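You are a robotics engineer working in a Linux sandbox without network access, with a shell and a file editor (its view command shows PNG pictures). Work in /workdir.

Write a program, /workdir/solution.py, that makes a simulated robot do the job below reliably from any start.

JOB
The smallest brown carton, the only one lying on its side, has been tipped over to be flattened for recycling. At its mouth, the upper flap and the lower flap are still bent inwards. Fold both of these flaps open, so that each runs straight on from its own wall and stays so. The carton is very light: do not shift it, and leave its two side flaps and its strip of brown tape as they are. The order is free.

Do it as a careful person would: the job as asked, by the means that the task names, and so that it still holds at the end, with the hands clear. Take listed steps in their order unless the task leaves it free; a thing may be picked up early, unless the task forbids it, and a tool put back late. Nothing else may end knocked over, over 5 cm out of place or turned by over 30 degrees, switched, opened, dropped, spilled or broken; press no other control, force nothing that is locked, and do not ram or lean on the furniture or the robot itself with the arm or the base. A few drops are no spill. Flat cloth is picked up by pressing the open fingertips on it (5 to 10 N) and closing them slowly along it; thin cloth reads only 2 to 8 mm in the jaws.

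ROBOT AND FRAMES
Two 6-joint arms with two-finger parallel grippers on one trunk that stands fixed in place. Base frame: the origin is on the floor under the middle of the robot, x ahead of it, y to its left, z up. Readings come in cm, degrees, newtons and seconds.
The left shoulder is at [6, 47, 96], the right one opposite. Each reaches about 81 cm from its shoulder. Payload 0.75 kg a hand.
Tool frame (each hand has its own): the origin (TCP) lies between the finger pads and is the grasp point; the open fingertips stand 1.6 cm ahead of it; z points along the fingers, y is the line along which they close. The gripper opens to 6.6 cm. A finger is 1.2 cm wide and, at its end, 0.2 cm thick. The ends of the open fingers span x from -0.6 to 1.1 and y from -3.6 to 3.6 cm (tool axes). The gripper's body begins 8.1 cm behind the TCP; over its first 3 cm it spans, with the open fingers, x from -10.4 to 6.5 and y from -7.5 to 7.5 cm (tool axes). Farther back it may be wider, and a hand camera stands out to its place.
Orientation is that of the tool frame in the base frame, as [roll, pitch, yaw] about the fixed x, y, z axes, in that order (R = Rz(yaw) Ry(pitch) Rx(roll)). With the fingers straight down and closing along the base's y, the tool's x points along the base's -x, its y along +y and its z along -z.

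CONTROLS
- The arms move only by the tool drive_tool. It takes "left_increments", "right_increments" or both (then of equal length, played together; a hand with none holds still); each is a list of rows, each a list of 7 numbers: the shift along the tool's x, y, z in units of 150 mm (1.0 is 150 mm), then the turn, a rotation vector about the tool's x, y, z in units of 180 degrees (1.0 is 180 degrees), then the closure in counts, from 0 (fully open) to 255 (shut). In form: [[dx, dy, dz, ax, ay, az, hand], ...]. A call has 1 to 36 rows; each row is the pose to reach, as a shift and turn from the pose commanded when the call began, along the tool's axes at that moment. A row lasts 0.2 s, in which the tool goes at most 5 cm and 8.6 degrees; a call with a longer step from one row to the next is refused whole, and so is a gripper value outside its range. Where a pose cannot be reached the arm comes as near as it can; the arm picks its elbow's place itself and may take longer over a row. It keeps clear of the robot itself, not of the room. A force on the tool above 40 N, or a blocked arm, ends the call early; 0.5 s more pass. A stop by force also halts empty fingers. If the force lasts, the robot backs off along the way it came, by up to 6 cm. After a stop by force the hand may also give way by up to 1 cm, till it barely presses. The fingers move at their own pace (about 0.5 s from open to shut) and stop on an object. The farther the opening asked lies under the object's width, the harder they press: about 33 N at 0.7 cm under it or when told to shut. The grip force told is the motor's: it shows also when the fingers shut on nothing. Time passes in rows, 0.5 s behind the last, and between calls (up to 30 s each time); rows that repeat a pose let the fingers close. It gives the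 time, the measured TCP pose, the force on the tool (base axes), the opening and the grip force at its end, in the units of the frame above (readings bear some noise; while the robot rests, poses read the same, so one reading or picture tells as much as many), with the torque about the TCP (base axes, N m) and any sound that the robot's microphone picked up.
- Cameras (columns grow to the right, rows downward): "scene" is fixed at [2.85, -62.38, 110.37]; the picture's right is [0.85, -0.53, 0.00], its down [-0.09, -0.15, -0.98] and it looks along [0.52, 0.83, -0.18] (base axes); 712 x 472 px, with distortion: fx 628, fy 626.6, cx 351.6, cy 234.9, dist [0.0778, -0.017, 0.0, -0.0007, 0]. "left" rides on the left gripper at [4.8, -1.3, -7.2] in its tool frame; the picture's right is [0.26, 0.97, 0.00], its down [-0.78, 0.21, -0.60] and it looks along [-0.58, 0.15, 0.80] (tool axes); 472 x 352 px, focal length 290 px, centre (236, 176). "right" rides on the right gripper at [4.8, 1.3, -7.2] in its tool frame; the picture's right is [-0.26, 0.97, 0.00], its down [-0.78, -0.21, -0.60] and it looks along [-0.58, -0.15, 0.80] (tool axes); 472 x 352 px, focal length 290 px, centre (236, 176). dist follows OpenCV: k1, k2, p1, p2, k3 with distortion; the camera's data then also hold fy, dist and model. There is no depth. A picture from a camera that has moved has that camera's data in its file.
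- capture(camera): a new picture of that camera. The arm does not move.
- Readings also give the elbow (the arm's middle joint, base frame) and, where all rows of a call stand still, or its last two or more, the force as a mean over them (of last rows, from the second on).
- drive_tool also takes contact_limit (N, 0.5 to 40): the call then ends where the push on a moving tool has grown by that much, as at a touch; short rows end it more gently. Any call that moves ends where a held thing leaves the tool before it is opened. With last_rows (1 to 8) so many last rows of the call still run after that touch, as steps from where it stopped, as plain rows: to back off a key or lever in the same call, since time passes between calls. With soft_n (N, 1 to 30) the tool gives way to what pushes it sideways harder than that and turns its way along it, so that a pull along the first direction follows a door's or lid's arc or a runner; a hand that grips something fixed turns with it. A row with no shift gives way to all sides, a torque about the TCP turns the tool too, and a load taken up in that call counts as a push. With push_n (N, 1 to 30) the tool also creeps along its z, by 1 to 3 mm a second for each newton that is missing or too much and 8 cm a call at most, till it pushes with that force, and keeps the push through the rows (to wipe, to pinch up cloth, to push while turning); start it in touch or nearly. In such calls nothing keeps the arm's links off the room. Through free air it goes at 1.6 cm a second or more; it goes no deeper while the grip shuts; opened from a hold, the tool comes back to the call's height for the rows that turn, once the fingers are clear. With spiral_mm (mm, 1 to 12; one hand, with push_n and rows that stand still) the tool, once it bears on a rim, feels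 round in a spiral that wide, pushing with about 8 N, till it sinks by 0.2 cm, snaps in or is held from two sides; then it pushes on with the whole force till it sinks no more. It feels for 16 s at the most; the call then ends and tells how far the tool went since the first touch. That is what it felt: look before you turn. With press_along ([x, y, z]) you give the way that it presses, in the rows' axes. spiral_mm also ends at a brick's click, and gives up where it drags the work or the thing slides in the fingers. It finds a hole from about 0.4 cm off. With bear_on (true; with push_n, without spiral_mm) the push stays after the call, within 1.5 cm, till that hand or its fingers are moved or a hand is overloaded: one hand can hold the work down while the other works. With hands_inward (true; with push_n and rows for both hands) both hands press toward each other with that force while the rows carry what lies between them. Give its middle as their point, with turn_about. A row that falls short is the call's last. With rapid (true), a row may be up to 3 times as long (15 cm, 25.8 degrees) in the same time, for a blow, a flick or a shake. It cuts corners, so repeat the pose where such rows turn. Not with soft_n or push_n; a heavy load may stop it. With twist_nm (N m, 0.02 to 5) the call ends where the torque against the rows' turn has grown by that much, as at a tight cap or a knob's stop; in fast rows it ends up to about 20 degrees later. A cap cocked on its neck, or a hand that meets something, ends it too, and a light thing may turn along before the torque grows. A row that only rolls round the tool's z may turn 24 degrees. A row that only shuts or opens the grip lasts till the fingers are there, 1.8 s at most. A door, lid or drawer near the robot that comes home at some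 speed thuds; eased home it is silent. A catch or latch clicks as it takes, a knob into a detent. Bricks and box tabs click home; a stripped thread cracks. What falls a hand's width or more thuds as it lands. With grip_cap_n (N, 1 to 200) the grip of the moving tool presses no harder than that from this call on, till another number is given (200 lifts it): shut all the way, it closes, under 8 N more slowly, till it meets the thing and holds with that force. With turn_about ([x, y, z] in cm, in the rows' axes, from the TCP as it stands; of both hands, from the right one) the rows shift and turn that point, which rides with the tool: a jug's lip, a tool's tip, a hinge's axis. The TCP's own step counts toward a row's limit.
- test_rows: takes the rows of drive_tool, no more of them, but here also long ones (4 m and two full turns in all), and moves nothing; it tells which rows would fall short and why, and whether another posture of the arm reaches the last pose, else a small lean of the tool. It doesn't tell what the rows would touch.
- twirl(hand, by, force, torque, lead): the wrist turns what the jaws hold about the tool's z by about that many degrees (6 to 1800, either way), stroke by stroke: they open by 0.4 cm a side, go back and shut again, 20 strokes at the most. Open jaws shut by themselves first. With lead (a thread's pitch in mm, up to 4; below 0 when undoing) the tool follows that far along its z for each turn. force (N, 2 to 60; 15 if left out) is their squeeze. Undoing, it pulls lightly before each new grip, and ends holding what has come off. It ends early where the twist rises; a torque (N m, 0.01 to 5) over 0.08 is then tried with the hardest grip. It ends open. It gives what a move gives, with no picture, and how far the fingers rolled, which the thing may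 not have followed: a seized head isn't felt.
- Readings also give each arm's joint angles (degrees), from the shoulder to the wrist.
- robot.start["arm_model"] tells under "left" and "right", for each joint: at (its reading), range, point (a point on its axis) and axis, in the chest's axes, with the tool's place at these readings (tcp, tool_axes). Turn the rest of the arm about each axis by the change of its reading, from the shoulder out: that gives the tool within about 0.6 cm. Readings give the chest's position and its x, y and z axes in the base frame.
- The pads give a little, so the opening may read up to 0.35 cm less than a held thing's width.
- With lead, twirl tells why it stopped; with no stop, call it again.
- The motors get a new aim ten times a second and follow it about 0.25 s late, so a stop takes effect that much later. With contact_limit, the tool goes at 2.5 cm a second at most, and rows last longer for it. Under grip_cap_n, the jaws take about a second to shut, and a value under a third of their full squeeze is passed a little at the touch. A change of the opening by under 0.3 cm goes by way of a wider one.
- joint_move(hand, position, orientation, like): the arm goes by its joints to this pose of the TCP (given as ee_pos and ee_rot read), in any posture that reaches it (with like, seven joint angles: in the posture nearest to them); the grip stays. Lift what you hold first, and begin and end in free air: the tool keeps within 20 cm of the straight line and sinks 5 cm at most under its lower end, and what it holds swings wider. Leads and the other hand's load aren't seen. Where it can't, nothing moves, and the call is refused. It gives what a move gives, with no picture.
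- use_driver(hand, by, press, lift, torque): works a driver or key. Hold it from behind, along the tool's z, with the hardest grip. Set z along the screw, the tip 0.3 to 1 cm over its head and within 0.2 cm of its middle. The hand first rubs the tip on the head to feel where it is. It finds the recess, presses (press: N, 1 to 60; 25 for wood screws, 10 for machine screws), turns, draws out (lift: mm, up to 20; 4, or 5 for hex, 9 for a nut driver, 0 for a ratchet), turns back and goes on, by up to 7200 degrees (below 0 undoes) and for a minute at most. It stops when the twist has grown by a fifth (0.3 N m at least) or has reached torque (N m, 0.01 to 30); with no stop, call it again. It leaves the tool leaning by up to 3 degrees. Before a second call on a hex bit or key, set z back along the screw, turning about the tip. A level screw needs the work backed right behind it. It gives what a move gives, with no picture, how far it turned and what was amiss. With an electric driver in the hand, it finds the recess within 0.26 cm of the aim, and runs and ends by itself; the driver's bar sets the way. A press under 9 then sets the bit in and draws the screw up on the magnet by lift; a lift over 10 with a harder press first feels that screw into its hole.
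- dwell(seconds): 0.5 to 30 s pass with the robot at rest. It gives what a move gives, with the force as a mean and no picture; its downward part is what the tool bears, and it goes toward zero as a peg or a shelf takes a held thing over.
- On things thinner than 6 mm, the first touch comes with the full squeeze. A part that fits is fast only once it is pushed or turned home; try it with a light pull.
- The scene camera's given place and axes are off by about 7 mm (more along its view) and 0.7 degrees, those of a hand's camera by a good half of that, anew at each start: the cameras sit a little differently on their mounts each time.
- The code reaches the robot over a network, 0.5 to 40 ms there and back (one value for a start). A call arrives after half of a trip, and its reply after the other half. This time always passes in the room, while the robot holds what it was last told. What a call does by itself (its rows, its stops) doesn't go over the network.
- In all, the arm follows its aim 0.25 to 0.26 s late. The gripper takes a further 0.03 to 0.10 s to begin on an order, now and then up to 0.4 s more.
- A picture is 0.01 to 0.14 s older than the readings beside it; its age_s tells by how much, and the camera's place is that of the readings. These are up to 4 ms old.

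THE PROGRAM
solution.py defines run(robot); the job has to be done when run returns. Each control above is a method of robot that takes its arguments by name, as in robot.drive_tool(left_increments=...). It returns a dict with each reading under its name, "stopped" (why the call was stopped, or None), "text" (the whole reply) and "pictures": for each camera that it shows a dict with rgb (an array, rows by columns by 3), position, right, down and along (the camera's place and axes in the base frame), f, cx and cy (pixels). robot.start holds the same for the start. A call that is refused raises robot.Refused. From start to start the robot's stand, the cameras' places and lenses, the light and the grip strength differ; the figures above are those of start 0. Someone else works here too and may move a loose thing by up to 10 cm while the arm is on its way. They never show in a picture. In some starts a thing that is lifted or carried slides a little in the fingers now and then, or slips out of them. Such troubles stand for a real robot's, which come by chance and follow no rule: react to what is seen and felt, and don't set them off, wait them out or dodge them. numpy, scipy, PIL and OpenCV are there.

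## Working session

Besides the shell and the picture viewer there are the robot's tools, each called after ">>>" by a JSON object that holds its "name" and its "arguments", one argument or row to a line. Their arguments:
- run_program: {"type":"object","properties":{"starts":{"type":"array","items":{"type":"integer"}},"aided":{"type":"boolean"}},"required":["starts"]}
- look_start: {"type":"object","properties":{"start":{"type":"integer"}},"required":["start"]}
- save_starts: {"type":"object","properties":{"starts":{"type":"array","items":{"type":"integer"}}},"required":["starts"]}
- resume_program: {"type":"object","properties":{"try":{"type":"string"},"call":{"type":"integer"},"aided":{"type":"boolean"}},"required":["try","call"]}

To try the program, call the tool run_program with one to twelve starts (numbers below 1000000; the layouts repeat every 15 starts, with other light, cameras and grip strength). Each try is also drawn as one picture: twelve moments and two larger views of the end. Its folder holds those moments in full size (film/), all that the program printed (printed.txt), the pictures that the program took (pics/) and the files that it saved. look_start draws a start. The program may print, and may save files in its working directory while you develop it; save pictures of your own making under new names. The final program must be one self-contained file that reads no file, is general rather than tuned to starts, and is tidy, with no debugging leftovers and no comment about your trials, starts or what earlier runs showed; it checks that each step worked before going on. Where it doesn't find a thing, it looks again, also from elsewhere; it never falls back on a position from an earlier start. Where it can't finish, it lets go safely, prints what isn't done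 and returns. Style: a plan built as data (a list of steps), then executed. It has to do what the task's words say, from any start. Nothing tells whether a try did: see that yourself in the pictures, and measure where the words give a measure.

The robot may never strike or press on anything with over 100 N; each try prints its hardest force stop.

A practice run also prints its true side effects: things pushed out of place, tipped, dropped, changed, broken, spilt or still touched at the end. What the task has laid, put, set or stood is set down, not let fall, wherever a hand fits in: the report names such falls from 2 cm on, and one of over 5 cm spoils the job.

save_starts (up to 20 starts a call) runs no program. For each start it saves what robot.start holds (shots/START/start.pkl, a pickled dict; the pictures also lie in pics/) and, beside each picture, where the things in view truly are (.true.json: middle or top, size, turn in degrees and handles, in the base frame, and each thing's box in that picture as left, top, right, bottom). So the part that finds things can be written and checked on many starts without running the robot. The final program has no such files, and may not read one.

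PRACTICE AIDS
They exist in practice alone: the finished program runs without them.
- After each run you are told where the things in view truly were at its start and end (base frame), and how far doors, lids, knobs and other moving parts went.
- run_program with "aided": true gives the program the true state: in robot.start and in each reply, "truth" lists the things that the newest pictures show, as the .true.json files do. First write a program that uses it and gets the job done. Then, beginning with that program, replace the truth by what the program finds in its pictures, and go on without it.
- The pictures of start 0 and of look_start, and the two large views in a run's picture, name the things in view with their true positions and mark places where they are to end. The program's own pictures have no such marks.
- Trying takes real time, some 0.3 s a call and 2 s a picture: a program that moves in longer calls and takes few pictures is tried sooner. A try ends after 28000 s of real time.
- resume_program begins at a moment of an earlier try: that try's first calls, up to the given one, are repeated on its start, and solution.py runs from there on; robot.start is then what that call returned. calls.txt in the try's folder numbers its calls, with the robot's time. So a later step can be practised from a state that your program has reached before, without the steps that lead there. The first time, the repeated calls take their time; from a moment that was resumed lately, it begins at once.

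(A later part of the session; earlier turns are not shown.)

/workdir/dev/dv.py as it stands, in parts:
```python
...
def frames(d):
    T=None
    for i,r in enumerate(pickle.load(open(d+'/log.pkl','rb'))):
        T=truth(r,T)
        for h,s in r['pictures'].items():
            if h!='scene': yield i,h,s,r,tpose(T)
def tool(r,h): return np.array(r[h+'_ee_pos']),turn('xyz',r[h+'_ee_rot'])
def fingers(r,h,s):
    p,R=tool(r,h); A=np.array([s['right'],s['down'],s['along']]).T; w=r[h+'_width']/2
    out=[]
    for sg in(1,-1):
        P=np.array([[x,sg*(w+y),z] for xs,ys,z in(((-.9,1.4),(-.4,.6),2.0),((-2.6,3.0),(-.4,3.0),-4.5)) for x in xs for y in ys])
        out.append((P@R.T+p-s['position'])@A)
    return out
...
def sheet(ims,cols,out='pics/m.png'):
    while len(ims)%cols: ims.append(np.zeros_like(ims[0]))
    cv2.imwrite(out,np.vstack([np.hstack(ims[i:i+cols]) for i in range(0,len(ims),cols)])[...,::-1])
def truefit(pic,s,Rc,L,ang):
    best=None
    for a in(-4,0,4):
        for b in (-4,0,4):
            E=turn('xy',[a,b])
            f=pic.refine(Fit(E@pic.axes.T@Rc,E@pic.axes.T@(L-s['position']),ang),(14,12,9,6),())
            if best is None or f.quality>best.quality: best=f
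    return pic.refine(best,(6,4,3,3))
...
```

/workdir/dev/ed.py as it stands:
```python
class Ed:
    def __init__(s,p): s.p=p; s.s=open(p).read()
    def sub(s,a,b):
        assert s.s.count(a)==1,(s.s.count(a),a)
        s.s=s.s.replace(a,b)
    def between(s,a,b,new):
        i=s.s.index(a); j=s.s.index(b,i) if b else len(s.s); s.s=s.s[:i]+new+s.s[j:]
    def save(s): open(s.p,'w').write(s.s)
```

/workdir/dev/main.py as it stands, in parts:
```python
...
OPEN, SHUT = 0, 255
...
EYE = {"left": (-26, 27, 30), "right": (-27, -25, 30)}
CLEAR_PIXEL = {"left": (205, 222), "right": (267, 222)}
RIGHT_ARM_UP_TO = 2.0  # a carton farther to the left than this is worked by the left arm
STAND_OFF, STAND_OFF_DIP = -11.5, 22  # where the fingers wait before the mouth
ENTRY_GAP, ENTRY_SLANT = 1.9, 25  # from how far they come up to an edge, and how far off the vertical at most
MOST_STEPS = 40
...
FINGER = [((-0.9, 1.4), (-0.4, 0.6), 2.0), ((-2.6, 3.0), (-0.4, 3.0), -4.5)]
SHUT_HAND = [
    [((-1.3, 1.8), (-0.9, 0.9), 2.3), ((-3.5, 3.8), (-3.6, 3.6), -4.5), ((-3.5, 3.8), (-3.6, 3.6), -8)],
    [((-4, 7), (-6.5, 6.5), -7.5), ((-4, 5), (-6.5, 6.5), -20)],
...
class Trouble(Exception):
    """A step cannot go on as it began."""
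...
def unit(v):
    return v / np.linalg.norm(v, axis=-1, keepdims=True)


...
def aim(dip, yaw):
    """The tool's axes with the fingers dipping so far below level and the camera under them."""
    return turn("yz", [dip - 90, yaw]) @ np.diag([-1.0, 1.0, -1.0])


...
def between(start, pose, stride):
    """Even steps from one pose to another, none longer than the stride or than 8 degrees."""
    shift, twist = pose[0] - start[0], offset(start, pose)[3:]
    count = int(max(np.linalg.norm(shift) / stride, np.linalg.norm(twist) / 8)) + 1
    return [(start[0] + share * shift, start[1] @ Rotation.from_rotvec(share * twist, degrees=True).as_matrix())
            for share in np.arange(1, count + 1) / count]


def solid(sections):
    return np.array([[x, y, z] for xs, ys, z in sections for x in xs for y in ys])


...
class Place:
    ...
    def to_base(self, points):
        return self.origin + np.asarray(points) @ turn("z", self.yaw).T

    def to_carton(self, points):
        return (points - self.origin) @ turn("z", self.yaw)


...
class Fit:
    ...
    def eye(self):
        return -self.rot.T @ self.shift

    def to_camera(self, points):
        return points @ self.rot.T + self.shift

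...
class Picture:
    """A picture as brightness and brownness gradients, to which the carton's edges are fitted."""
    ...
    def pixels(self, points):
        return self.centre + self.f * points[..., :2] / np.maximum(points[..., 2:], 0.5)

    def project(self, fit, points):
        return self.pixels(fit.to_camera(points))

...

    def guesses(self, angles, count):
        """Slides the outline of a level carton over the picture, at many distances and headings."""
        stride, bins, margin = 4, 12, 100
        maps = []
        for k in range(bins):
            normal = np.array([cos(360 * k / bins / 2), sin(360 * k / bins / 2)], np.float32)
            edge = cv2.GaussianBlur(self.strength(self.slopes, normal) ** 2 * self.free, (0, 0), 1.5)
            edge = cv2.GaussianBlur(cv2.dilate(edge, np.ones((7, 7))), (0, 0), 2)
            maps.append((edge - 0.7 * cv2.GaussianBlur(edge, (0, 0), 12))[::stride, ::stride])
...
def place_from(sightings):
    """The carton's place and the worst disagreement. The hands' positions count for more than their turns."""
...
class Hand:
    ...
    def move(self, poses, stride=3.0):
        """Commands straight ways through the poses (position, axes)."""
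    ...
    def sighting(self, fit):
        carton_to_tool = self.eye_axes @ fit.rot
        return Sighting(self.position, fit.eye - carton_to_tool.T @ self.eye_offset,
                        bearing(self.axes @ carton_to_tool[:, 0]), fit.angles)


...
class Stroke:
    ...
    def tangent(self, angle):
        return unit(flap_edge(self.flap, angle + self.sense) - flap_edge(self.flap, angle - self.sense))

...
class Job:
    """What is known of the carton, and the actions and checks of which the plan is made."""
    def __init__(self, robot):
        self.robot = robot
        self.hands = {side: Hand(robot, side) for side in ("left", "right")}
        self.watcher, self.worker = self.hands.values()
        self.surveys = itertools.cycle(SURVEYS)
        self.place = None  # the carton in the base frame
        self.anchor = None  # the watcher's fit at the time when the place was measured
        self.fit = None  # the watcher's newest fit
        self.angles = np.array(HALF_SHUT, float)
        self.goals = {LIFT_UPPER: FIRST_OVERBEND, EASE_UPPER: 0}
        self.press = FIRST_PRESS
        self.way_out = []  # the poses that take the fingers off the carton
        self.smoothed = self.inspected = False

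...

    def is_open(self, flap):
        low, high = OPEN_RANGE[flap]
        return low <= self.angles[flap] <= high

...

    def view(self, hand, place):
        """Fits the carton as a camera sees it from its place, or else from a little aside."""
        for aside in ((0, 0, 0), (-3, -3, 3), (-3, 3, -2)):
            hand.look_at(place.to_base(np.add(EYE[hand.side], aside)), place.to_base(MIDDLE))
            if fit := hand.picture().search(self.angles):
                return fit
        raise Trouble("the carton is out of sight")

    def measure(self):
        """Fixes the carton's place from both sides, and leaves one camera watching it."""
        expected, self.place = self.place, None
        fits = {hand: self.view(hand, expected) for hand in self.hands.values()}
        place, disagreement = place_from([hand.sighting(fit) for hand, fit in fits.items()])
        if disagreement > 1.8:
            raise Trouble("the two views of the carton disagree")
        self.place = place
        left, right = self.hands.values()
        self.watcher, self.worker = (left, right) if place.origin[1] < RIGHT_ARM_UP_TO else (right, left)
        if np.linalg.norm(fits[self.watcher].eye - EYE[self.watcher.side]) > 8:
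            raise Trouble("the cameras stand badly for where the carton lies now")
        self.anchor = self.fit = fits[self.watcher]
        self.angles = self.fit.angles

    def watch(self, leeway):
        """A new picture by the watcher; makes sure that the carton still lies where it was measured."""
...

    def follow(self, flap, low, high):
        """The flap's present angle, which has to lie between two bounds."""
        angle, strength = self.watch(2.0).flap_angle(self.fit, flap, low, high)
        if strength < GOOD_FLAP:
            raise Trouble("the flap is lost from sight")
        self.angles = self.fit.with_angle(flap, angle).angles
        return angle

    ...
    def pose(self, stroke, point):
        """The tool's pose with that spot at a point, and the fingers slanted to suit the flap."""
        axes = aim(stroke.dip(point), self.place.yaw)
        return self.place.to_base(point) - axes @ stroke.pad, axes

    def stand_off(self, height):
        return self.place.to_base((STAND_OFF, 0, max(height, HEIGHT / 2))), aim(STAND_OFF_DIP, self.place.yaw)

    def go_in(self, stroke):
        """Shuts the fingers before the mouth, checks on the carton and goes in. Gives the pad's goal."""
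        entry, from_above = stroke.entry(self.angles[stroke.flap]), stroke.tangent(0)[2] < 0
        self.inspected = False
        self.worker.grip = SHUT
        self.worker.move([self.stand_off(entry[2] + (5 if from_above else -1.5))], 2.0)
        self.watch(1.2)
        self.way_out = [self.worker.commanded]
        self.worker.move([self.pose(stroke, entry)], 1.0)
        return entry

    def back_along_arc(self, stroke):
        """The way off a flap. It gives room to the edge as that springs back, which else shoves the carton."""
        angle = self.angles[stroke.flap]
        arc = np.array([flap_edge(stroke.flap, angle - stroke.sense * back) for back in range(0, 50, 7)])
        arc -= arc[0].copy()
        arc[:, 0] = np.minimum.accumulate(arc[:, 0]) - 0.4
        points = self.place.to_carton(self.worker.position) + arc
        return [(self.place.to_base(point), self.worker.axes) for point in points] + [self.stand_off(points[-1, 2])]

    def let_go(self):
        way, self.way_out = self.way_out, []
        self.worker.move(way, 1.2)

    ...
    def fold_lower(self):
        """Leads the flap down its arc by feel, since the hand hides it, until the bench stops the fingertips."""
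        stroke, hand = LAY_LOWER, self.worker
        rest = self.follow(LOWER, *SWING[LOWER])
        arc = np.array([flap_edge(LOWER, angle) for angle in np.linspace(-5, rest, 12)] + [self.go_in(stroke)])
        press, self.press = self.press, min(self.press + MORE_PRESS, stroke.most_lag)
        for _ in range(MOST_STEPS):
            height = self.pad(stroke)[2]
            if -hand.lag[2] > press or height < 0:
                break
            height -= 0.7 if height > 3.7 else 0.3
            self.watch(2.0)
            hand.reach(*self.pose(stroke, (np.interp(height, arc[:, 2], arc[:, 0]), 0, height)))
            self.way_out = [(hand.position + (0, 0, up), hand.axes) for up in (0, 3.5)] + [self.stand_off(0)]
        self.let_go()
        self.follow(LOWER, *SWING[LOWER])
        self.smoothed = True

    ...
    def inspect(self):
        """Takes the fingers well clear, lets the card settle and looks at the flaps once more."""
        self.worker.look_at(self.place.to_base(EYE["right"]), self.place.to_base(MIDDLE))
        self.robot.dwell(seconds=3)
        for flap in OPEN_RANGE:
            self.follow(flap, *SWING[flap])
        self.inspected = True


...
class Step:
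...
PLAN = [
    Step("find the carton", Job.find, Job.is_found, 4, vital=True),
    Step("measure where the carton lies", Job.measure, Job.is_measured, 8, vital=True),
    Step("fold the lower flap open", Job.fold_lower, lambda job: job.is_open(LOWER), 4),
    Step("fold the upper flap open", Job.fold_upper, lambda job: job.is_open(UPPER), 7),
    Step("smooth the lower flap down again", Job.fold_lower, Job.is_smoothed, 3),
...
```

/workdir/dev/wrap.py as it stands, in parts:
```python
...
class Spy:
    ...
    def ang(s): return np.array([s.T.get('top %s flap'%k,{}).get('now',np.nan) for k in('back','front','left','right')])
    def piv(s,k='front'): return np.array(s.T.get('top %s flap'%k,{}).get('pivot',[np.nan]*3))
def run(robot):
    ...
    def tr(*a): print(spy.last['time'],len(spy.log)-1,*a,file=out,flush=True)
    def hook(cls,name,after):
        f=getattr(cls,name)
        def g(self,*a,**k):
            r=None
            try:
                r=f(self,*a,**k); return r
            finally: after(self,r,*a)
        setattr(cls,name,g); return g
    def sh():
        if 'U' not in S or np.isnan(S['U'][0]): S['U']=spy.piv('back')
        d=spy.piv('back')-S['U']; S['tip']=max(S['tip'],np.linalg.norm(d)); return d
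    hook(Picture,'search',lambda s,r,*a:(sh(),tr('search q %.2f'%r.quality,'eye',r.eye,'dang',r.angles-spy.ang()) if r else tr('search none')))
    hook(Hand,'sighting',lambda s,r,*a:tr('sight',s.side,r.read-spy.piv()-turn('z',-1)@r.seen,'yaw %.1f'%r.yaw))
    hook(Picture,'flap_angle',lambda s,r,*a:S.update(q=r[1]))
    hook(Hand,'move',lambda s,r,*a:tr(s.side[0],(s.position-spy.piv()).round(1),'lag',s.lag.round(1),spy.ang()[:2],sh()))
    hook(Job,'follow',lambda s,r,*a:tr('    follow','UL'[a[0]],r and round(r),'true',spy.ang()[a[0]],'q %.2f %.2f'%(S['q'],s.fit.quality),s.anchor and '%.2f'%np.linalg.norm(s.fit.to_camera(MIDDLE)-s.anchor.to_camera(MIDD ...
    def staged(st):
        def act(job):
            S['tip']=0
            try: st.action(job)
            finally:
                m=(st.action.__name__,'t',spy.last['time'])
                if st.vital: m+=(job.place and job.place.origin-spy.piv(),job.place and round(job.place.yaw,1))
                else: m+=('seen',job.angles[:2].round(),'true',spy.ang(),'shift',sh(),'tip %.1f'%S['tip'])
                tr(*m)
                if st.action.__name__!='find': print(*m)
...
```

```bash
cd /workdir && cat > dev/crop2.py <<'E'
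from dv import *
ims=[]
for arg in sys.argv[1:]:
    d,k,z=arg.split(':'); F={f[0]:f for f in frames('runs/'+d)}
    i,h,s,r,(Rc,L,ang)=F[int(k)]
    pic=Picture(s,fingers(r,h,s)); f=truefit(pic,s,Rc,L,ang)
    c=pic.project(f,np.array([[-6,0,float(z)]]))[0]
    im=cv2.getRectSubPix(s['rgb'],(160,150),(float(c[0]),float(c[1])))
    im=np.clip((im/255.)**.7*255,0,255).astype(np.uint8)
    im=cv2.resize(im,None,fx=3,fy=3,interpolation=cv2.INTER_CUBIC)
    p,R=tool(r,'right' if h=='left' else 'left')
    P=np.array([[0,0,1.8],[0,0,0],[0,0,-4],[0,0,-8.1],[-10.4,0,-8.1],[-1.5,0,-1.3]])
    for q in pic.project(f,(p+P@R.T-L)@Rc): cv2.circle(im,tuple(int(v) for v in (q-c+[80,75])*3),3,(0,255,0),-1)
    im=np.ascontiguousarray(im[::-1,::-1]); cv2.putText(im,'%s %.0f %.0f'%(arg,*ang[:2]),(5,20),0,.6,(255,255,0),2); ims.append(im)
sheet(ims,3)
E
python3 dev/crop2.py 021_start12:18:12 021_start12:23:14 021_start12:29:15 019_start6:20:12 019_start6:24:14 019_start6:27:15
```

```text
(no output)
```

View /workdir/pics/m.png

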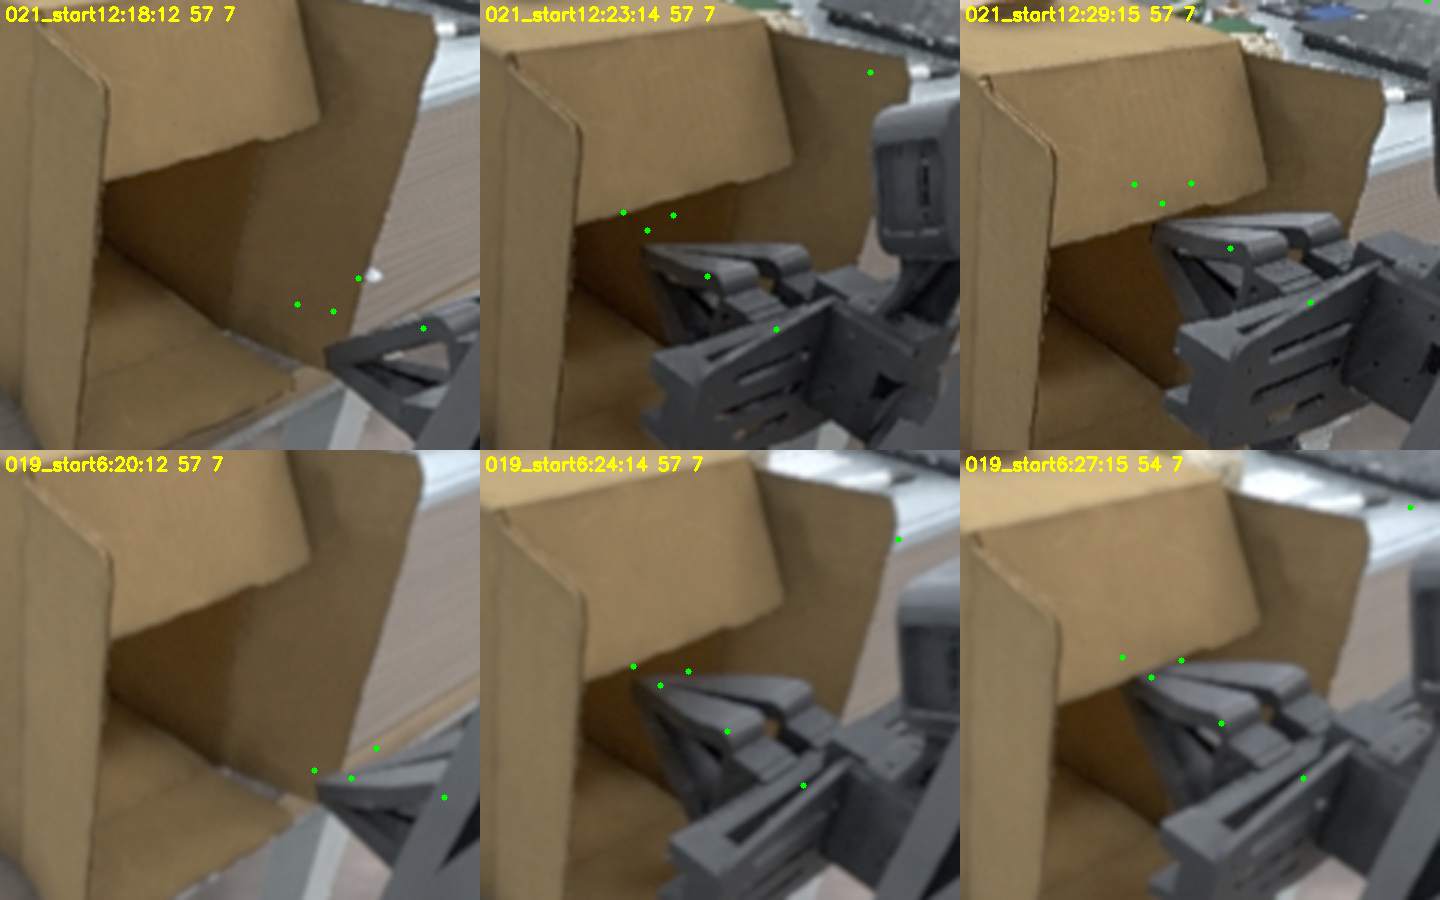

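```bash
cd /workdir && cat > dev/t8.py <<'E'
from dv import *
for s in range(20):
    st=pickle.load(open(f'shots/{s}/start.pkl','rb')); o=[]
    for h in('left','right'):
        p=st['pictures'][h]; P,R=tool(st,h)
        o.append('%s f%.0f %s %s'%(h[0],p['f'],'dist' in p,(R.T@(p['position']-P)).round(1)))
    p=st['pictures']['scene']
    if s%3==0: print(s,*o,np.round(p['position']),np.round(p['along'],2),p['rgb'].shape,round(p['f']),'dist' in p)
for d in '013_start0 015_start1 020_start3 018_start4 015_start5 019_start6 015_start7 020_start8 019_start10 020_start11 021_start12 021_start13 021_start14'.split():
    o=[]
    for i,h,s,r,(Rc,L,ang) in itertools.islice(frames('runs/'+d),4):
        if i==0: continue
        pic=Picture(s,fingers(r,h,s)); f=truefit(pic,s,Rc,L,ang)
        A=Rc@f.rot.T; E=A@pic.axes.T; p,R=tool(r,h); eye=L+Rc@f.eye
        o+=[h[0],(eye+E@(p-s['position'])-p).round(1)]+([Rotation.from_matrix(E).as_rotvec(degrees=True).round(0)] if i>1 else [])
    print(d[9:],*o)
E
python3 dev/t8.py
```

```text
0 l f290 False [ 4.9 -1.3 -7.2] r f290 False [ 4.8  1.2 -7.3] [  3. -62. 110.] [ 0.52  0.83 -0.18] (472, 712, 3) 628 True
3 l f290 False [ 4.8 -1.2 -7.2] r f290 False [ 4.9  1.2 -7.3] [ -4. -92. 122.] [ 0.41  0.88 -0.24] (472, 712, 3) 628 True
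6 l f290 False [ 4.8 -1.2 -7.2] r f290 False [ 4.9  1.3 -7.3] [  5. -61. 110.] [ 0.47  0.86 -0.18] (472, 712, 3) 628 True
9 l f290 False [ 4.8 -1.2 -7.2] r f290 False [ 4.9  1.2 -7.3] [ 15. -63. 117.] [ 0.34  0.9  -0.27] (472, 712, 3) 628 True
12 l f290 False [ 4.9 -1.2 -7.2] r f290 False [ 4.8  1.2 -7.3] [ -9. -55. 114.] [ 0.6   0.77 -0.23] (472, 712, 3) 628 True
15 l f290 False [ 4.8 -1.2 -7.2] r f290 False [ 4.9  1.2 -7.3] [ -68. -161.  135.] [ 0.55  0.81 -0.19] (472, 712, 3) 628 True
18 l f290 False [ 4.8 -1.2 -7.2] r f290 False [ 4.8  1.2 -7.3] [ 17. -69. 117.] [ 0.28  0.92 -0.26] (472, 712, 3) 628 True
0 r [ 0.1  0.6 -0.4] l [ 1.  -0.8 -0.4] [ 2. -1. -3.] r [ 0.   0.3 -0.1] [ 0. -0. -1.]
1 r [0.4 0.9 0.1] l [-0.3 -1.3  0.9] [-2. -2.  1.] r [0.3 1.2 0.1] [ 0. -0.  3.]
3 r [-0.   0.9 -0.3] l [ 0.5 -0.  -0.1] [1. 1. 3.] r [ 0.   1.1 -0.2] [ 4.  3. -8.]
4 r [-0.1  0.7  0.5] l [ 0.5 -0.2 -0.2] [ 1.  0. -1.] r [-0.4  1.4  0.5] [ 2. -1. -3.]
5 r [-0.2 -0.2  1. ] l [0.1 0.2 0.7] [-1. -0.  0.] r [-0.3  0.1  0.9] [ 1.  2. -1.]
6 r [ 0.6  1.1 -0.6] l [ 0.4 -0.2  0.2] [ 1.  0. -2.] r [ 0.3  1.3 -0.1] [-1. -1.  2.]
7 r [0.  0.4 0.4] l [ 0.2 -0.   0.4] [ 2. -1. -2.] r [-0.1  0.7  0.6] [ 4.  4. -7.]
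8 r [-0.2 -0.3  0.5] l [ 0.3  0.1 -0.1] [0. 0. 2.] r [-0.2 -0.2  0.3] [-0.  4. -4.]
10 r [ 0.6 -0.1  0.5] l [ 0.9 -0.3  0.5] [ 1.  3. -1.] r [0.4 0.  0.7] [-0.  2. -2.]
11 r [ 0.1 -0.1  0.5] l [ 0.2 -0.2  0.4] [-0. -1. -0.] r [0.1 0.  0.4] [-2. -1.  1.]
12 r [-0.4  1.1  1.2] l [ 0.8 -0.3  0.3] [ 2. -1. -0.] r [-0.8  1.9  1.1] [ 5. -2. -2.]
13 r [ 0.2 -0.4 -0.1] l [ 0.2 -0.4  0.3] [-0.  1.  0.] r [ 0.3 -0.5 -0.2] [-3. -2.  2.]
14 r [ 0.2  1.  -0.3] l [0.1 0.1 1.3] [-2.  1.  3.] r [ 0.2  1.1 -0.4] [ 0.  0. -3.]
```

View /workdir/runs/021_start12/film.png

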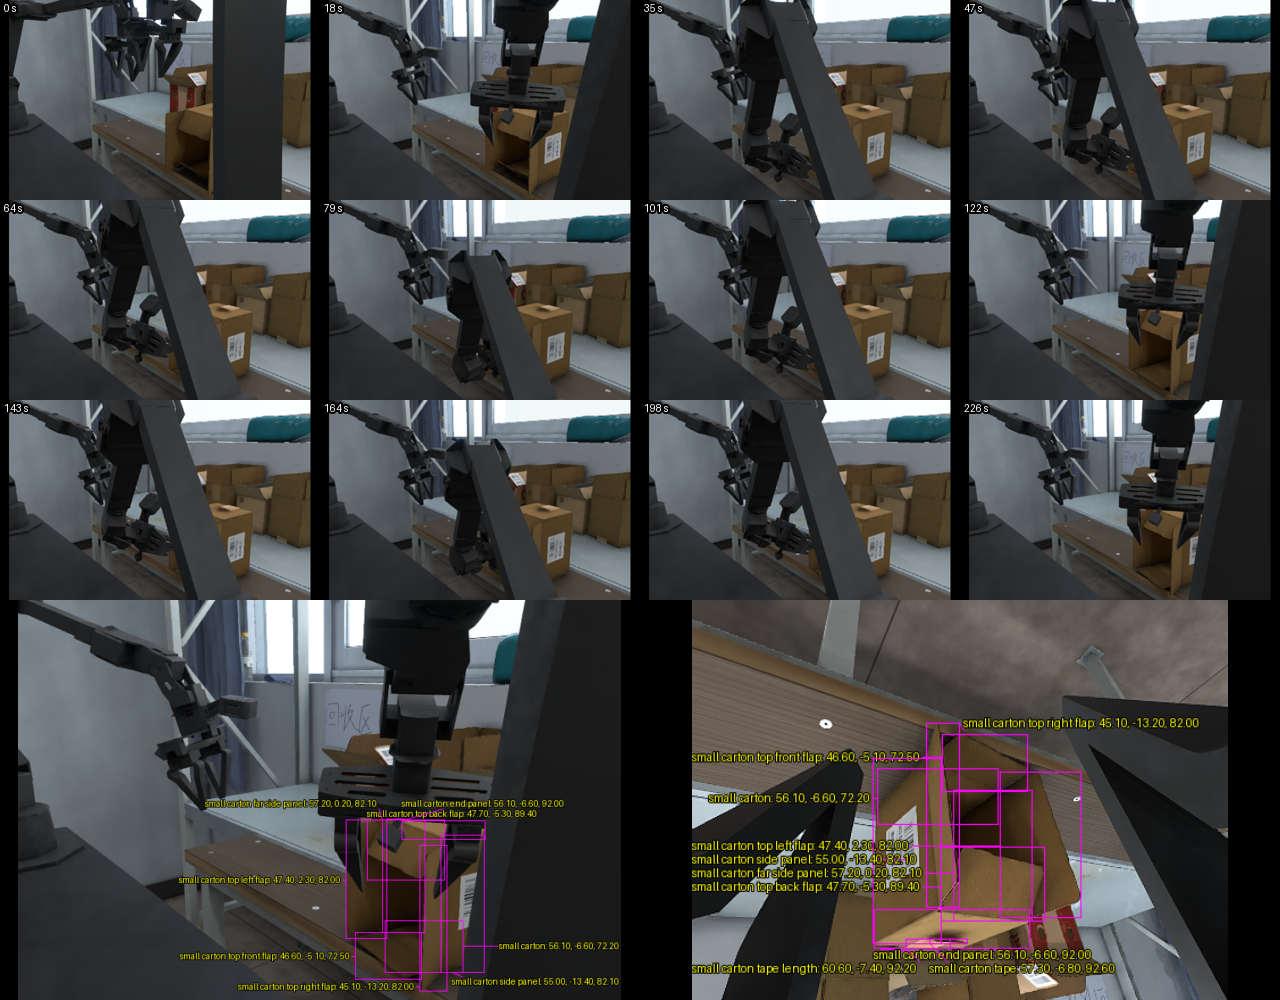

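```bash
cd /workdir && cat > /tmp/p.py <<'E'
import sys; sys.path.insert(0,'dev')
from ed import Ed
e=Ed('dev/main.py')
e.sub('self.place.to_base(EYE["right"])','self.place.to_base(EYE[self.worker.side])')
e.sub("SHUT_HAND = [\n","SHUT_FINGERS = [((-0.6, 0.9), (-0.25, 0.25), 1.6), ((-2.2, 2.8), (-2.4, 2.4), -4.5)]\nSHUT_HAND = [\n")
e.sub("    def guesses(",'''    def fingertips(self, hull):
        """How far the grey fingers show from their hull (camera frame) against the card, and how ill they match."""
        tip = hull[:4].mean(0)
        centre, scale = self.pixels(tip), self.f / tip[2]
        half, reach = round(2.2 * scale), round(3.2 * scale)
        shape = np.zeros((2 * half + 1,) * 2, np.float32)
        cv2.fillConvexPoly(shape, cv2.convexHull(np.rint(self.pixels(hull) - centre + half).astype(np.int32)), 1)
        brown = cv2.getRectSubPix(self.brown, (2 * (half + reach) + 1,) * 2, tuple(centre))
        grey = np.clip(2 - (brown - float(np.percentile(brown, 4))) / 0.2, 0, 1)
        misfit, _, corner, _ = cv2.minMaxLoc(cv2.matchTemplate(grey, shape, cv2.TM_SQDIFF))
        ray = unit(np.append(centre + corner - reach - self.centre, self.f))
        return ray * (ray @ tip) - tip, misfit / shape.sum()

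    def guesses(''')
e.save()
E
python3 /tmp/p.py; cat > dev/t9.py <<'E'
from dv import *
import os
if not os.path.exists('/tmp/tips.pkl'):
    A=[]
    for d in '013_start0 015_start1 020_start3 017_start4 015_start5 019_start6 015_start7 020_start8 019_start10 020_start11 021_start12 021_start13 021_start14'.split():
        got=set()
        for i,h,s,r,(Rc,L,ang) in frames('runs/'+d):
            p,R=tool(r,'right' if h=='left' else 'left'); rel=p-L
            if rel[0]<-4.5: continue
            k='U' if 10<rel[2]<12.5 else 'L' if 5.5<rel[2]<9 else None
            if not k or k in got: continue
            got.add(k); pic=Picture(s,fingers(r,h,s)); f=truefit(pic,s,Rc,L,ang); A.append((d,k,s,f,(p-L)@Rc,Rc.T@R))
    pickle.dump(A,open('/tmp/tips.pkl','wb'))
ims=[];last=None
for d,k,s,f,p,R in sorted(pickle.load(open('/tmp/tips.pkl','rb')),key=lambda a:a[:2]):
    pic=Picture(s,[]); hull=f.to_camera(p+solid(SHUT_FINGERS)@R.T); off,mis=pic.fingertips(hull)
    print('\n'+d[9:] if d!=last else '',k,(f.rot.T@off).round(1),'%.2f'%mis,end=''); last=d
    c=pic.pixels(hull[:4].mean(0)); im=cv2.getRectSubPix(s['rgb'],(71,71),tuple(c)); im=np.clip((im/255.)**.7*255,0,255).astype(np.uint8)
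    im=cv2.resize(im,None,fx=3,fy=3,interpolation=cv2.INTER_CUBIC)
    cv2.polylines(im,[cv2.convexHull(((pic.pixels(hull+off)-c+35.5)*3).astype(np.int32))],True,(0,255,0),1)
    im=np.ascontiguousarray(im[::-1,::-1]); cv2.putText(im,d[9:]+k,(5,20),0,.6,(255,255,0),2); ims.append(im)
sheet(ims,7)
E
python3 dev/t9.py
```

```text
0 L [-1.3  0.2 -1.3] 0.17 U [-0.9 -0.6 -0.2] 0.10
1 L [-1.1 -0.9 -0. ] 0.34 U [-1.4 -0.8 -0.5] 0.16
5 L [-1.4 -0.  -1.2] 0.23 U [-1.4 -1.1 -0.2] 0.17
7 L [-1.2 -1.1  0.1] 0.12 U [-2.4 -2.1  0.3] 0.20
4 L [-2.1 -0.  -1.9] 0.18 U [-1.5 -0.7 -0.9] 0.11
10 L [-0.2 -0.1 -0.1] 0.12 U [-1.5 -1.7  0.5] 0.12
6 L [-1.4  0.5 -1.7] 0.13 U [-1.2 -0.6 -0.6] 0.11
11 L [-0.9 -0.8  0. ] 0.22 U [-1.  -0.8 -0.1] 0.16
3 L [-1.9 -1.6 -0.1] 0.18 U [-2.1 -1.4 -0.5] 0.21
8 L [-1.  -1.4  0.4] 0.21 U [-1.4 -1.4  0.1] 0.22
12 L [-2.  -0.6 -1.3] 0.11 U [-2.1 -0.9 -1.5] 0.08
13 L [ 0.1 -0.5 -0.4] 0.11 U [-1.1  1.  -0.1] 0.16
14 L [ 0.  -0.5 -0.4] 0.10 U [-1.3  0.8 -0.5] 0.11
```

View /workdir/pics/m.png

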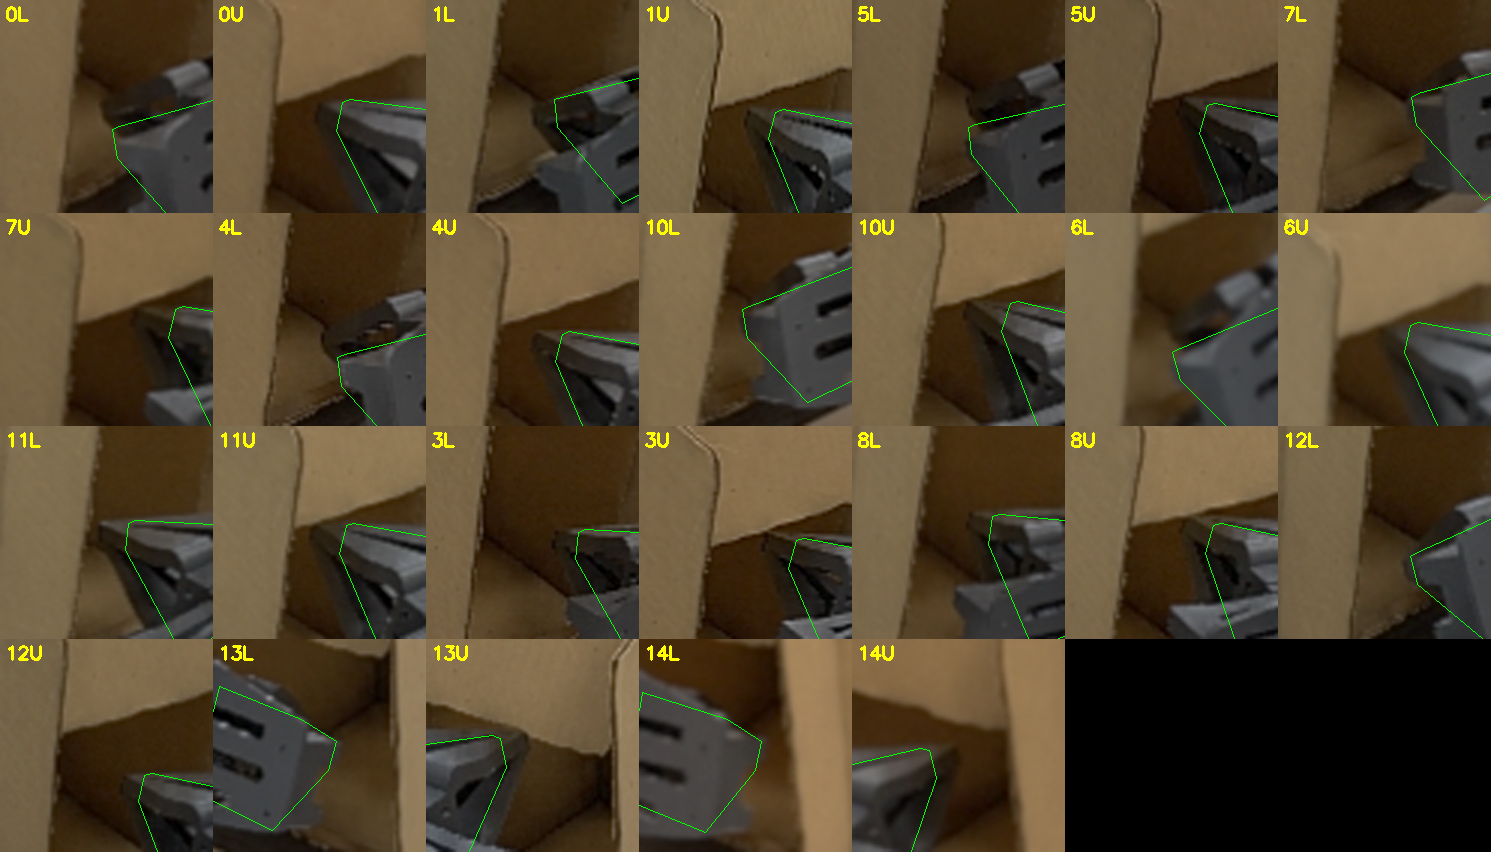

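```bash
cd /workdir && cat > /tmp/p.py <<'E'
import sys; sys.path.insert(0,'dev')
from ed import Ed
e=Ed('dev/main.py')
e.between("    def fingertips(","    def guesses(",'''    def fingertips(self, hull, before):
        """The ray on which the grey fingers have come before the card, near their hull, and how ill they match it."""
        tip = hull[:4].mean(0)
        centre, scale = self.pixels(tip), self.f / tip[2]
        half, reach = round(2.2 * scale), round(3.5 * scale)
        shape = np.zeros((2 * half + 1,) * 2, np.float32)
        cv2.fillConvexPoly(shape, cv2.convexHull(np.rint(self.pixels(hull) - centre + half).astype(np.int32)), 1)
        faded = cv2.getRectSubPix(before.brown - self.brown, (2 * (half + reach) + 1,) * 2, tuple(centre))
        grey = np.clip((faded - 0.15) / 0.3, 0, 1)
        misfit, _, corner, _ = cv2.minMaxLoc(cv2.matchTemplate(grey, shape, cv2.TM_SQDIFF))
        return unit(np.append(centre + corner - reach - self.centre, self.f)), misfit / shape.sum()

''')
e.sub("CLEAR_PIXEL = {",'HIGH_EYE = {"left": (-20, 11, 40), "right": (-20, -11, 40)}\nCLEAR_PIXEL = {')
e.sub("ENTRY_GAP, ENTRY_SLANT =","SHOWN_AT, SHOWN_DIP = (-5, 0, 9.8), 5  # where they are shown to the other hand's camera\nENTRY_GAP, ENTRY_SLANT =")
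e.sub("        self.anchor = None  #","        self.miss = None  # how far the worker's fingertips truly are from where they are read\n        self.anchor = None  #")
e.sub("    def is_open(","    def is_gauged(self):\n        return self.miss is not None\n\n    def is_open(")
e.sub("def view(self, hand, place):","def view(self, hand, place, eyes):")
e.sub("np.add(EYE[hand.side], aside)","np.add(eyes[hand.side], aside)")
e.sub("self.view(hand, expected)","self.view(hand, expected, EYE)")
e.sub("    def follow(",'''    def sight_fingertips(self, eyes):
        """Shows the fingertips to the watcher. Gives its line of sight and their miss across that line."""
        self.anchor = self.fit = self.view(self.watcher, self.place, eyes)
        if np.linalg.norm(place_from([self.watcher.sighting(self.fit)], self.place.yaw)[0].origin - self.place.origin) > 2.5:
            raise Trouble("the carton is no longer seen where it was measured")
        before = self.go_in(self.stand_off(0), (self.place.to_base(SHOWN_AT), aim(SHOWN_DIP, self.place.yaw)))
        hull = self.place.to_carton(self.worker.position + solid(SHUT_FINGERS) @ self.worker.axes.T)
        ray, misfit = self.watch(1.2).fingertips(self.anchor.to_camera(hull), before)
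        self.let_go()
        if misfit > 0.6:
            raise Trouble("the fingertips do not show")
        sight = self.anchor.rot.T @ ray
        across = np.eye(3) - np.outer(sight, sight)
        return across, across @ (self.anchor.eye - hull[:4].mean(0))

    def gauge(self):
        """Finds from two sides where the fingertips truly are, since the soft arm's readings are off."""
        across, misses = zip(*[self.sight_fingertips(eyes) for eyes in (HIGH_EYE, EYE)])
        self.miss = np.linalg.solve(sum(across) + 0.02 * np.eye(3), sum(misses))

    def follow(''')
e.sub("""        if np.linalg.norm(place_from([self.watcher.sighting(self.fit)], self.place.yaw)[0].origin - self.place.origin) > 2.5:
""","""        sighting = self.watcher.sighting(self.fit)
        if np.linalg.norm(self.place.to_base(sighting.seen) - sighting.read) > 2.5:
""")
e.between("    def go_in(","    def back_along_arc",'''    def go_in(self, stand_off, pose):
        """Shuts the fingers before the mouth, checks on the carton and goes in. Gives the picture from before."""
        self.inspected = False
        self.worker.grip = SHUT
        self.worker.move([stand_off], 2.0)
        before = self.watch(1.2)
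        self.way_out = [stand_off]
        self.worker.move([pose], 1.0)
        return before

    def enter(self, stroke):
        """Takes the fingers to where a stroke begins, and gives that point."""
        entry, from_above = stroke.entry(self.angles[stroke.flap]), stroke.tangent(0)[2] < 0
        self.go_in(self.stand_off(entry[2] + (5 if from_above else -1.5)), self.pose(stroke, entry))
        return entry

''')
e.s=e.s.replace("self.go_in(stroke)","self.enter(stroke)")
e.sub('''    Step("fold the lower flap open"''','''    Step("gauge the fingertips", Job.gauge, Job.is_gauged, 3),
    Step("fold the lower flap open"''')
e.save()
w=Ed('dev/wrap.py')
w.sub("                else: m+=","                elif st.action.__name__=='gauge': m+=('miss',job.miss,'true frame',job.miss is not None and job.miss-(job.place.origin-spy.piv()),spy.ang(),sh())\n                else: m+=")
w.sub("    hook(Hand,'move'","    hook(Picture,'fingertips',lambda s,r,*a:(tr('tips misfit %.2f'%r[1]),S.setdefault('G',[]).append((s,*a,len(spy.log)-1))))\n    hook(Job,'sight_fingertips',lambda s,r,*a:r and (tr('across',r[1]),pickle.dump(dict(pic=vars(S['G'][-1][0]),hull=S['G'][-1][1],before=vars(S['G'][-1][2]),rgb=spy.log[S['G'][-1][3]]['pictures'][s.watcher.side]['rgb'],fit=vars(s.anchor),err=s.place.origin-spy.piv()),open('tips%d.pkl'%len(S['G']),'wb'))))\n    hook(Hand,'move'")
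w.save()
E
python3 /tmp/p.py && python3 -c "import sys; sys.path.insert(0,'dev'); import main" && cat > dev/inj.py <<'E'
def inject(spy,hook):
    del PLAN[4:]
E
cat dev/main.py dev/wrap.py dev/inj.py > solution.py
```

```text
(no output)
```

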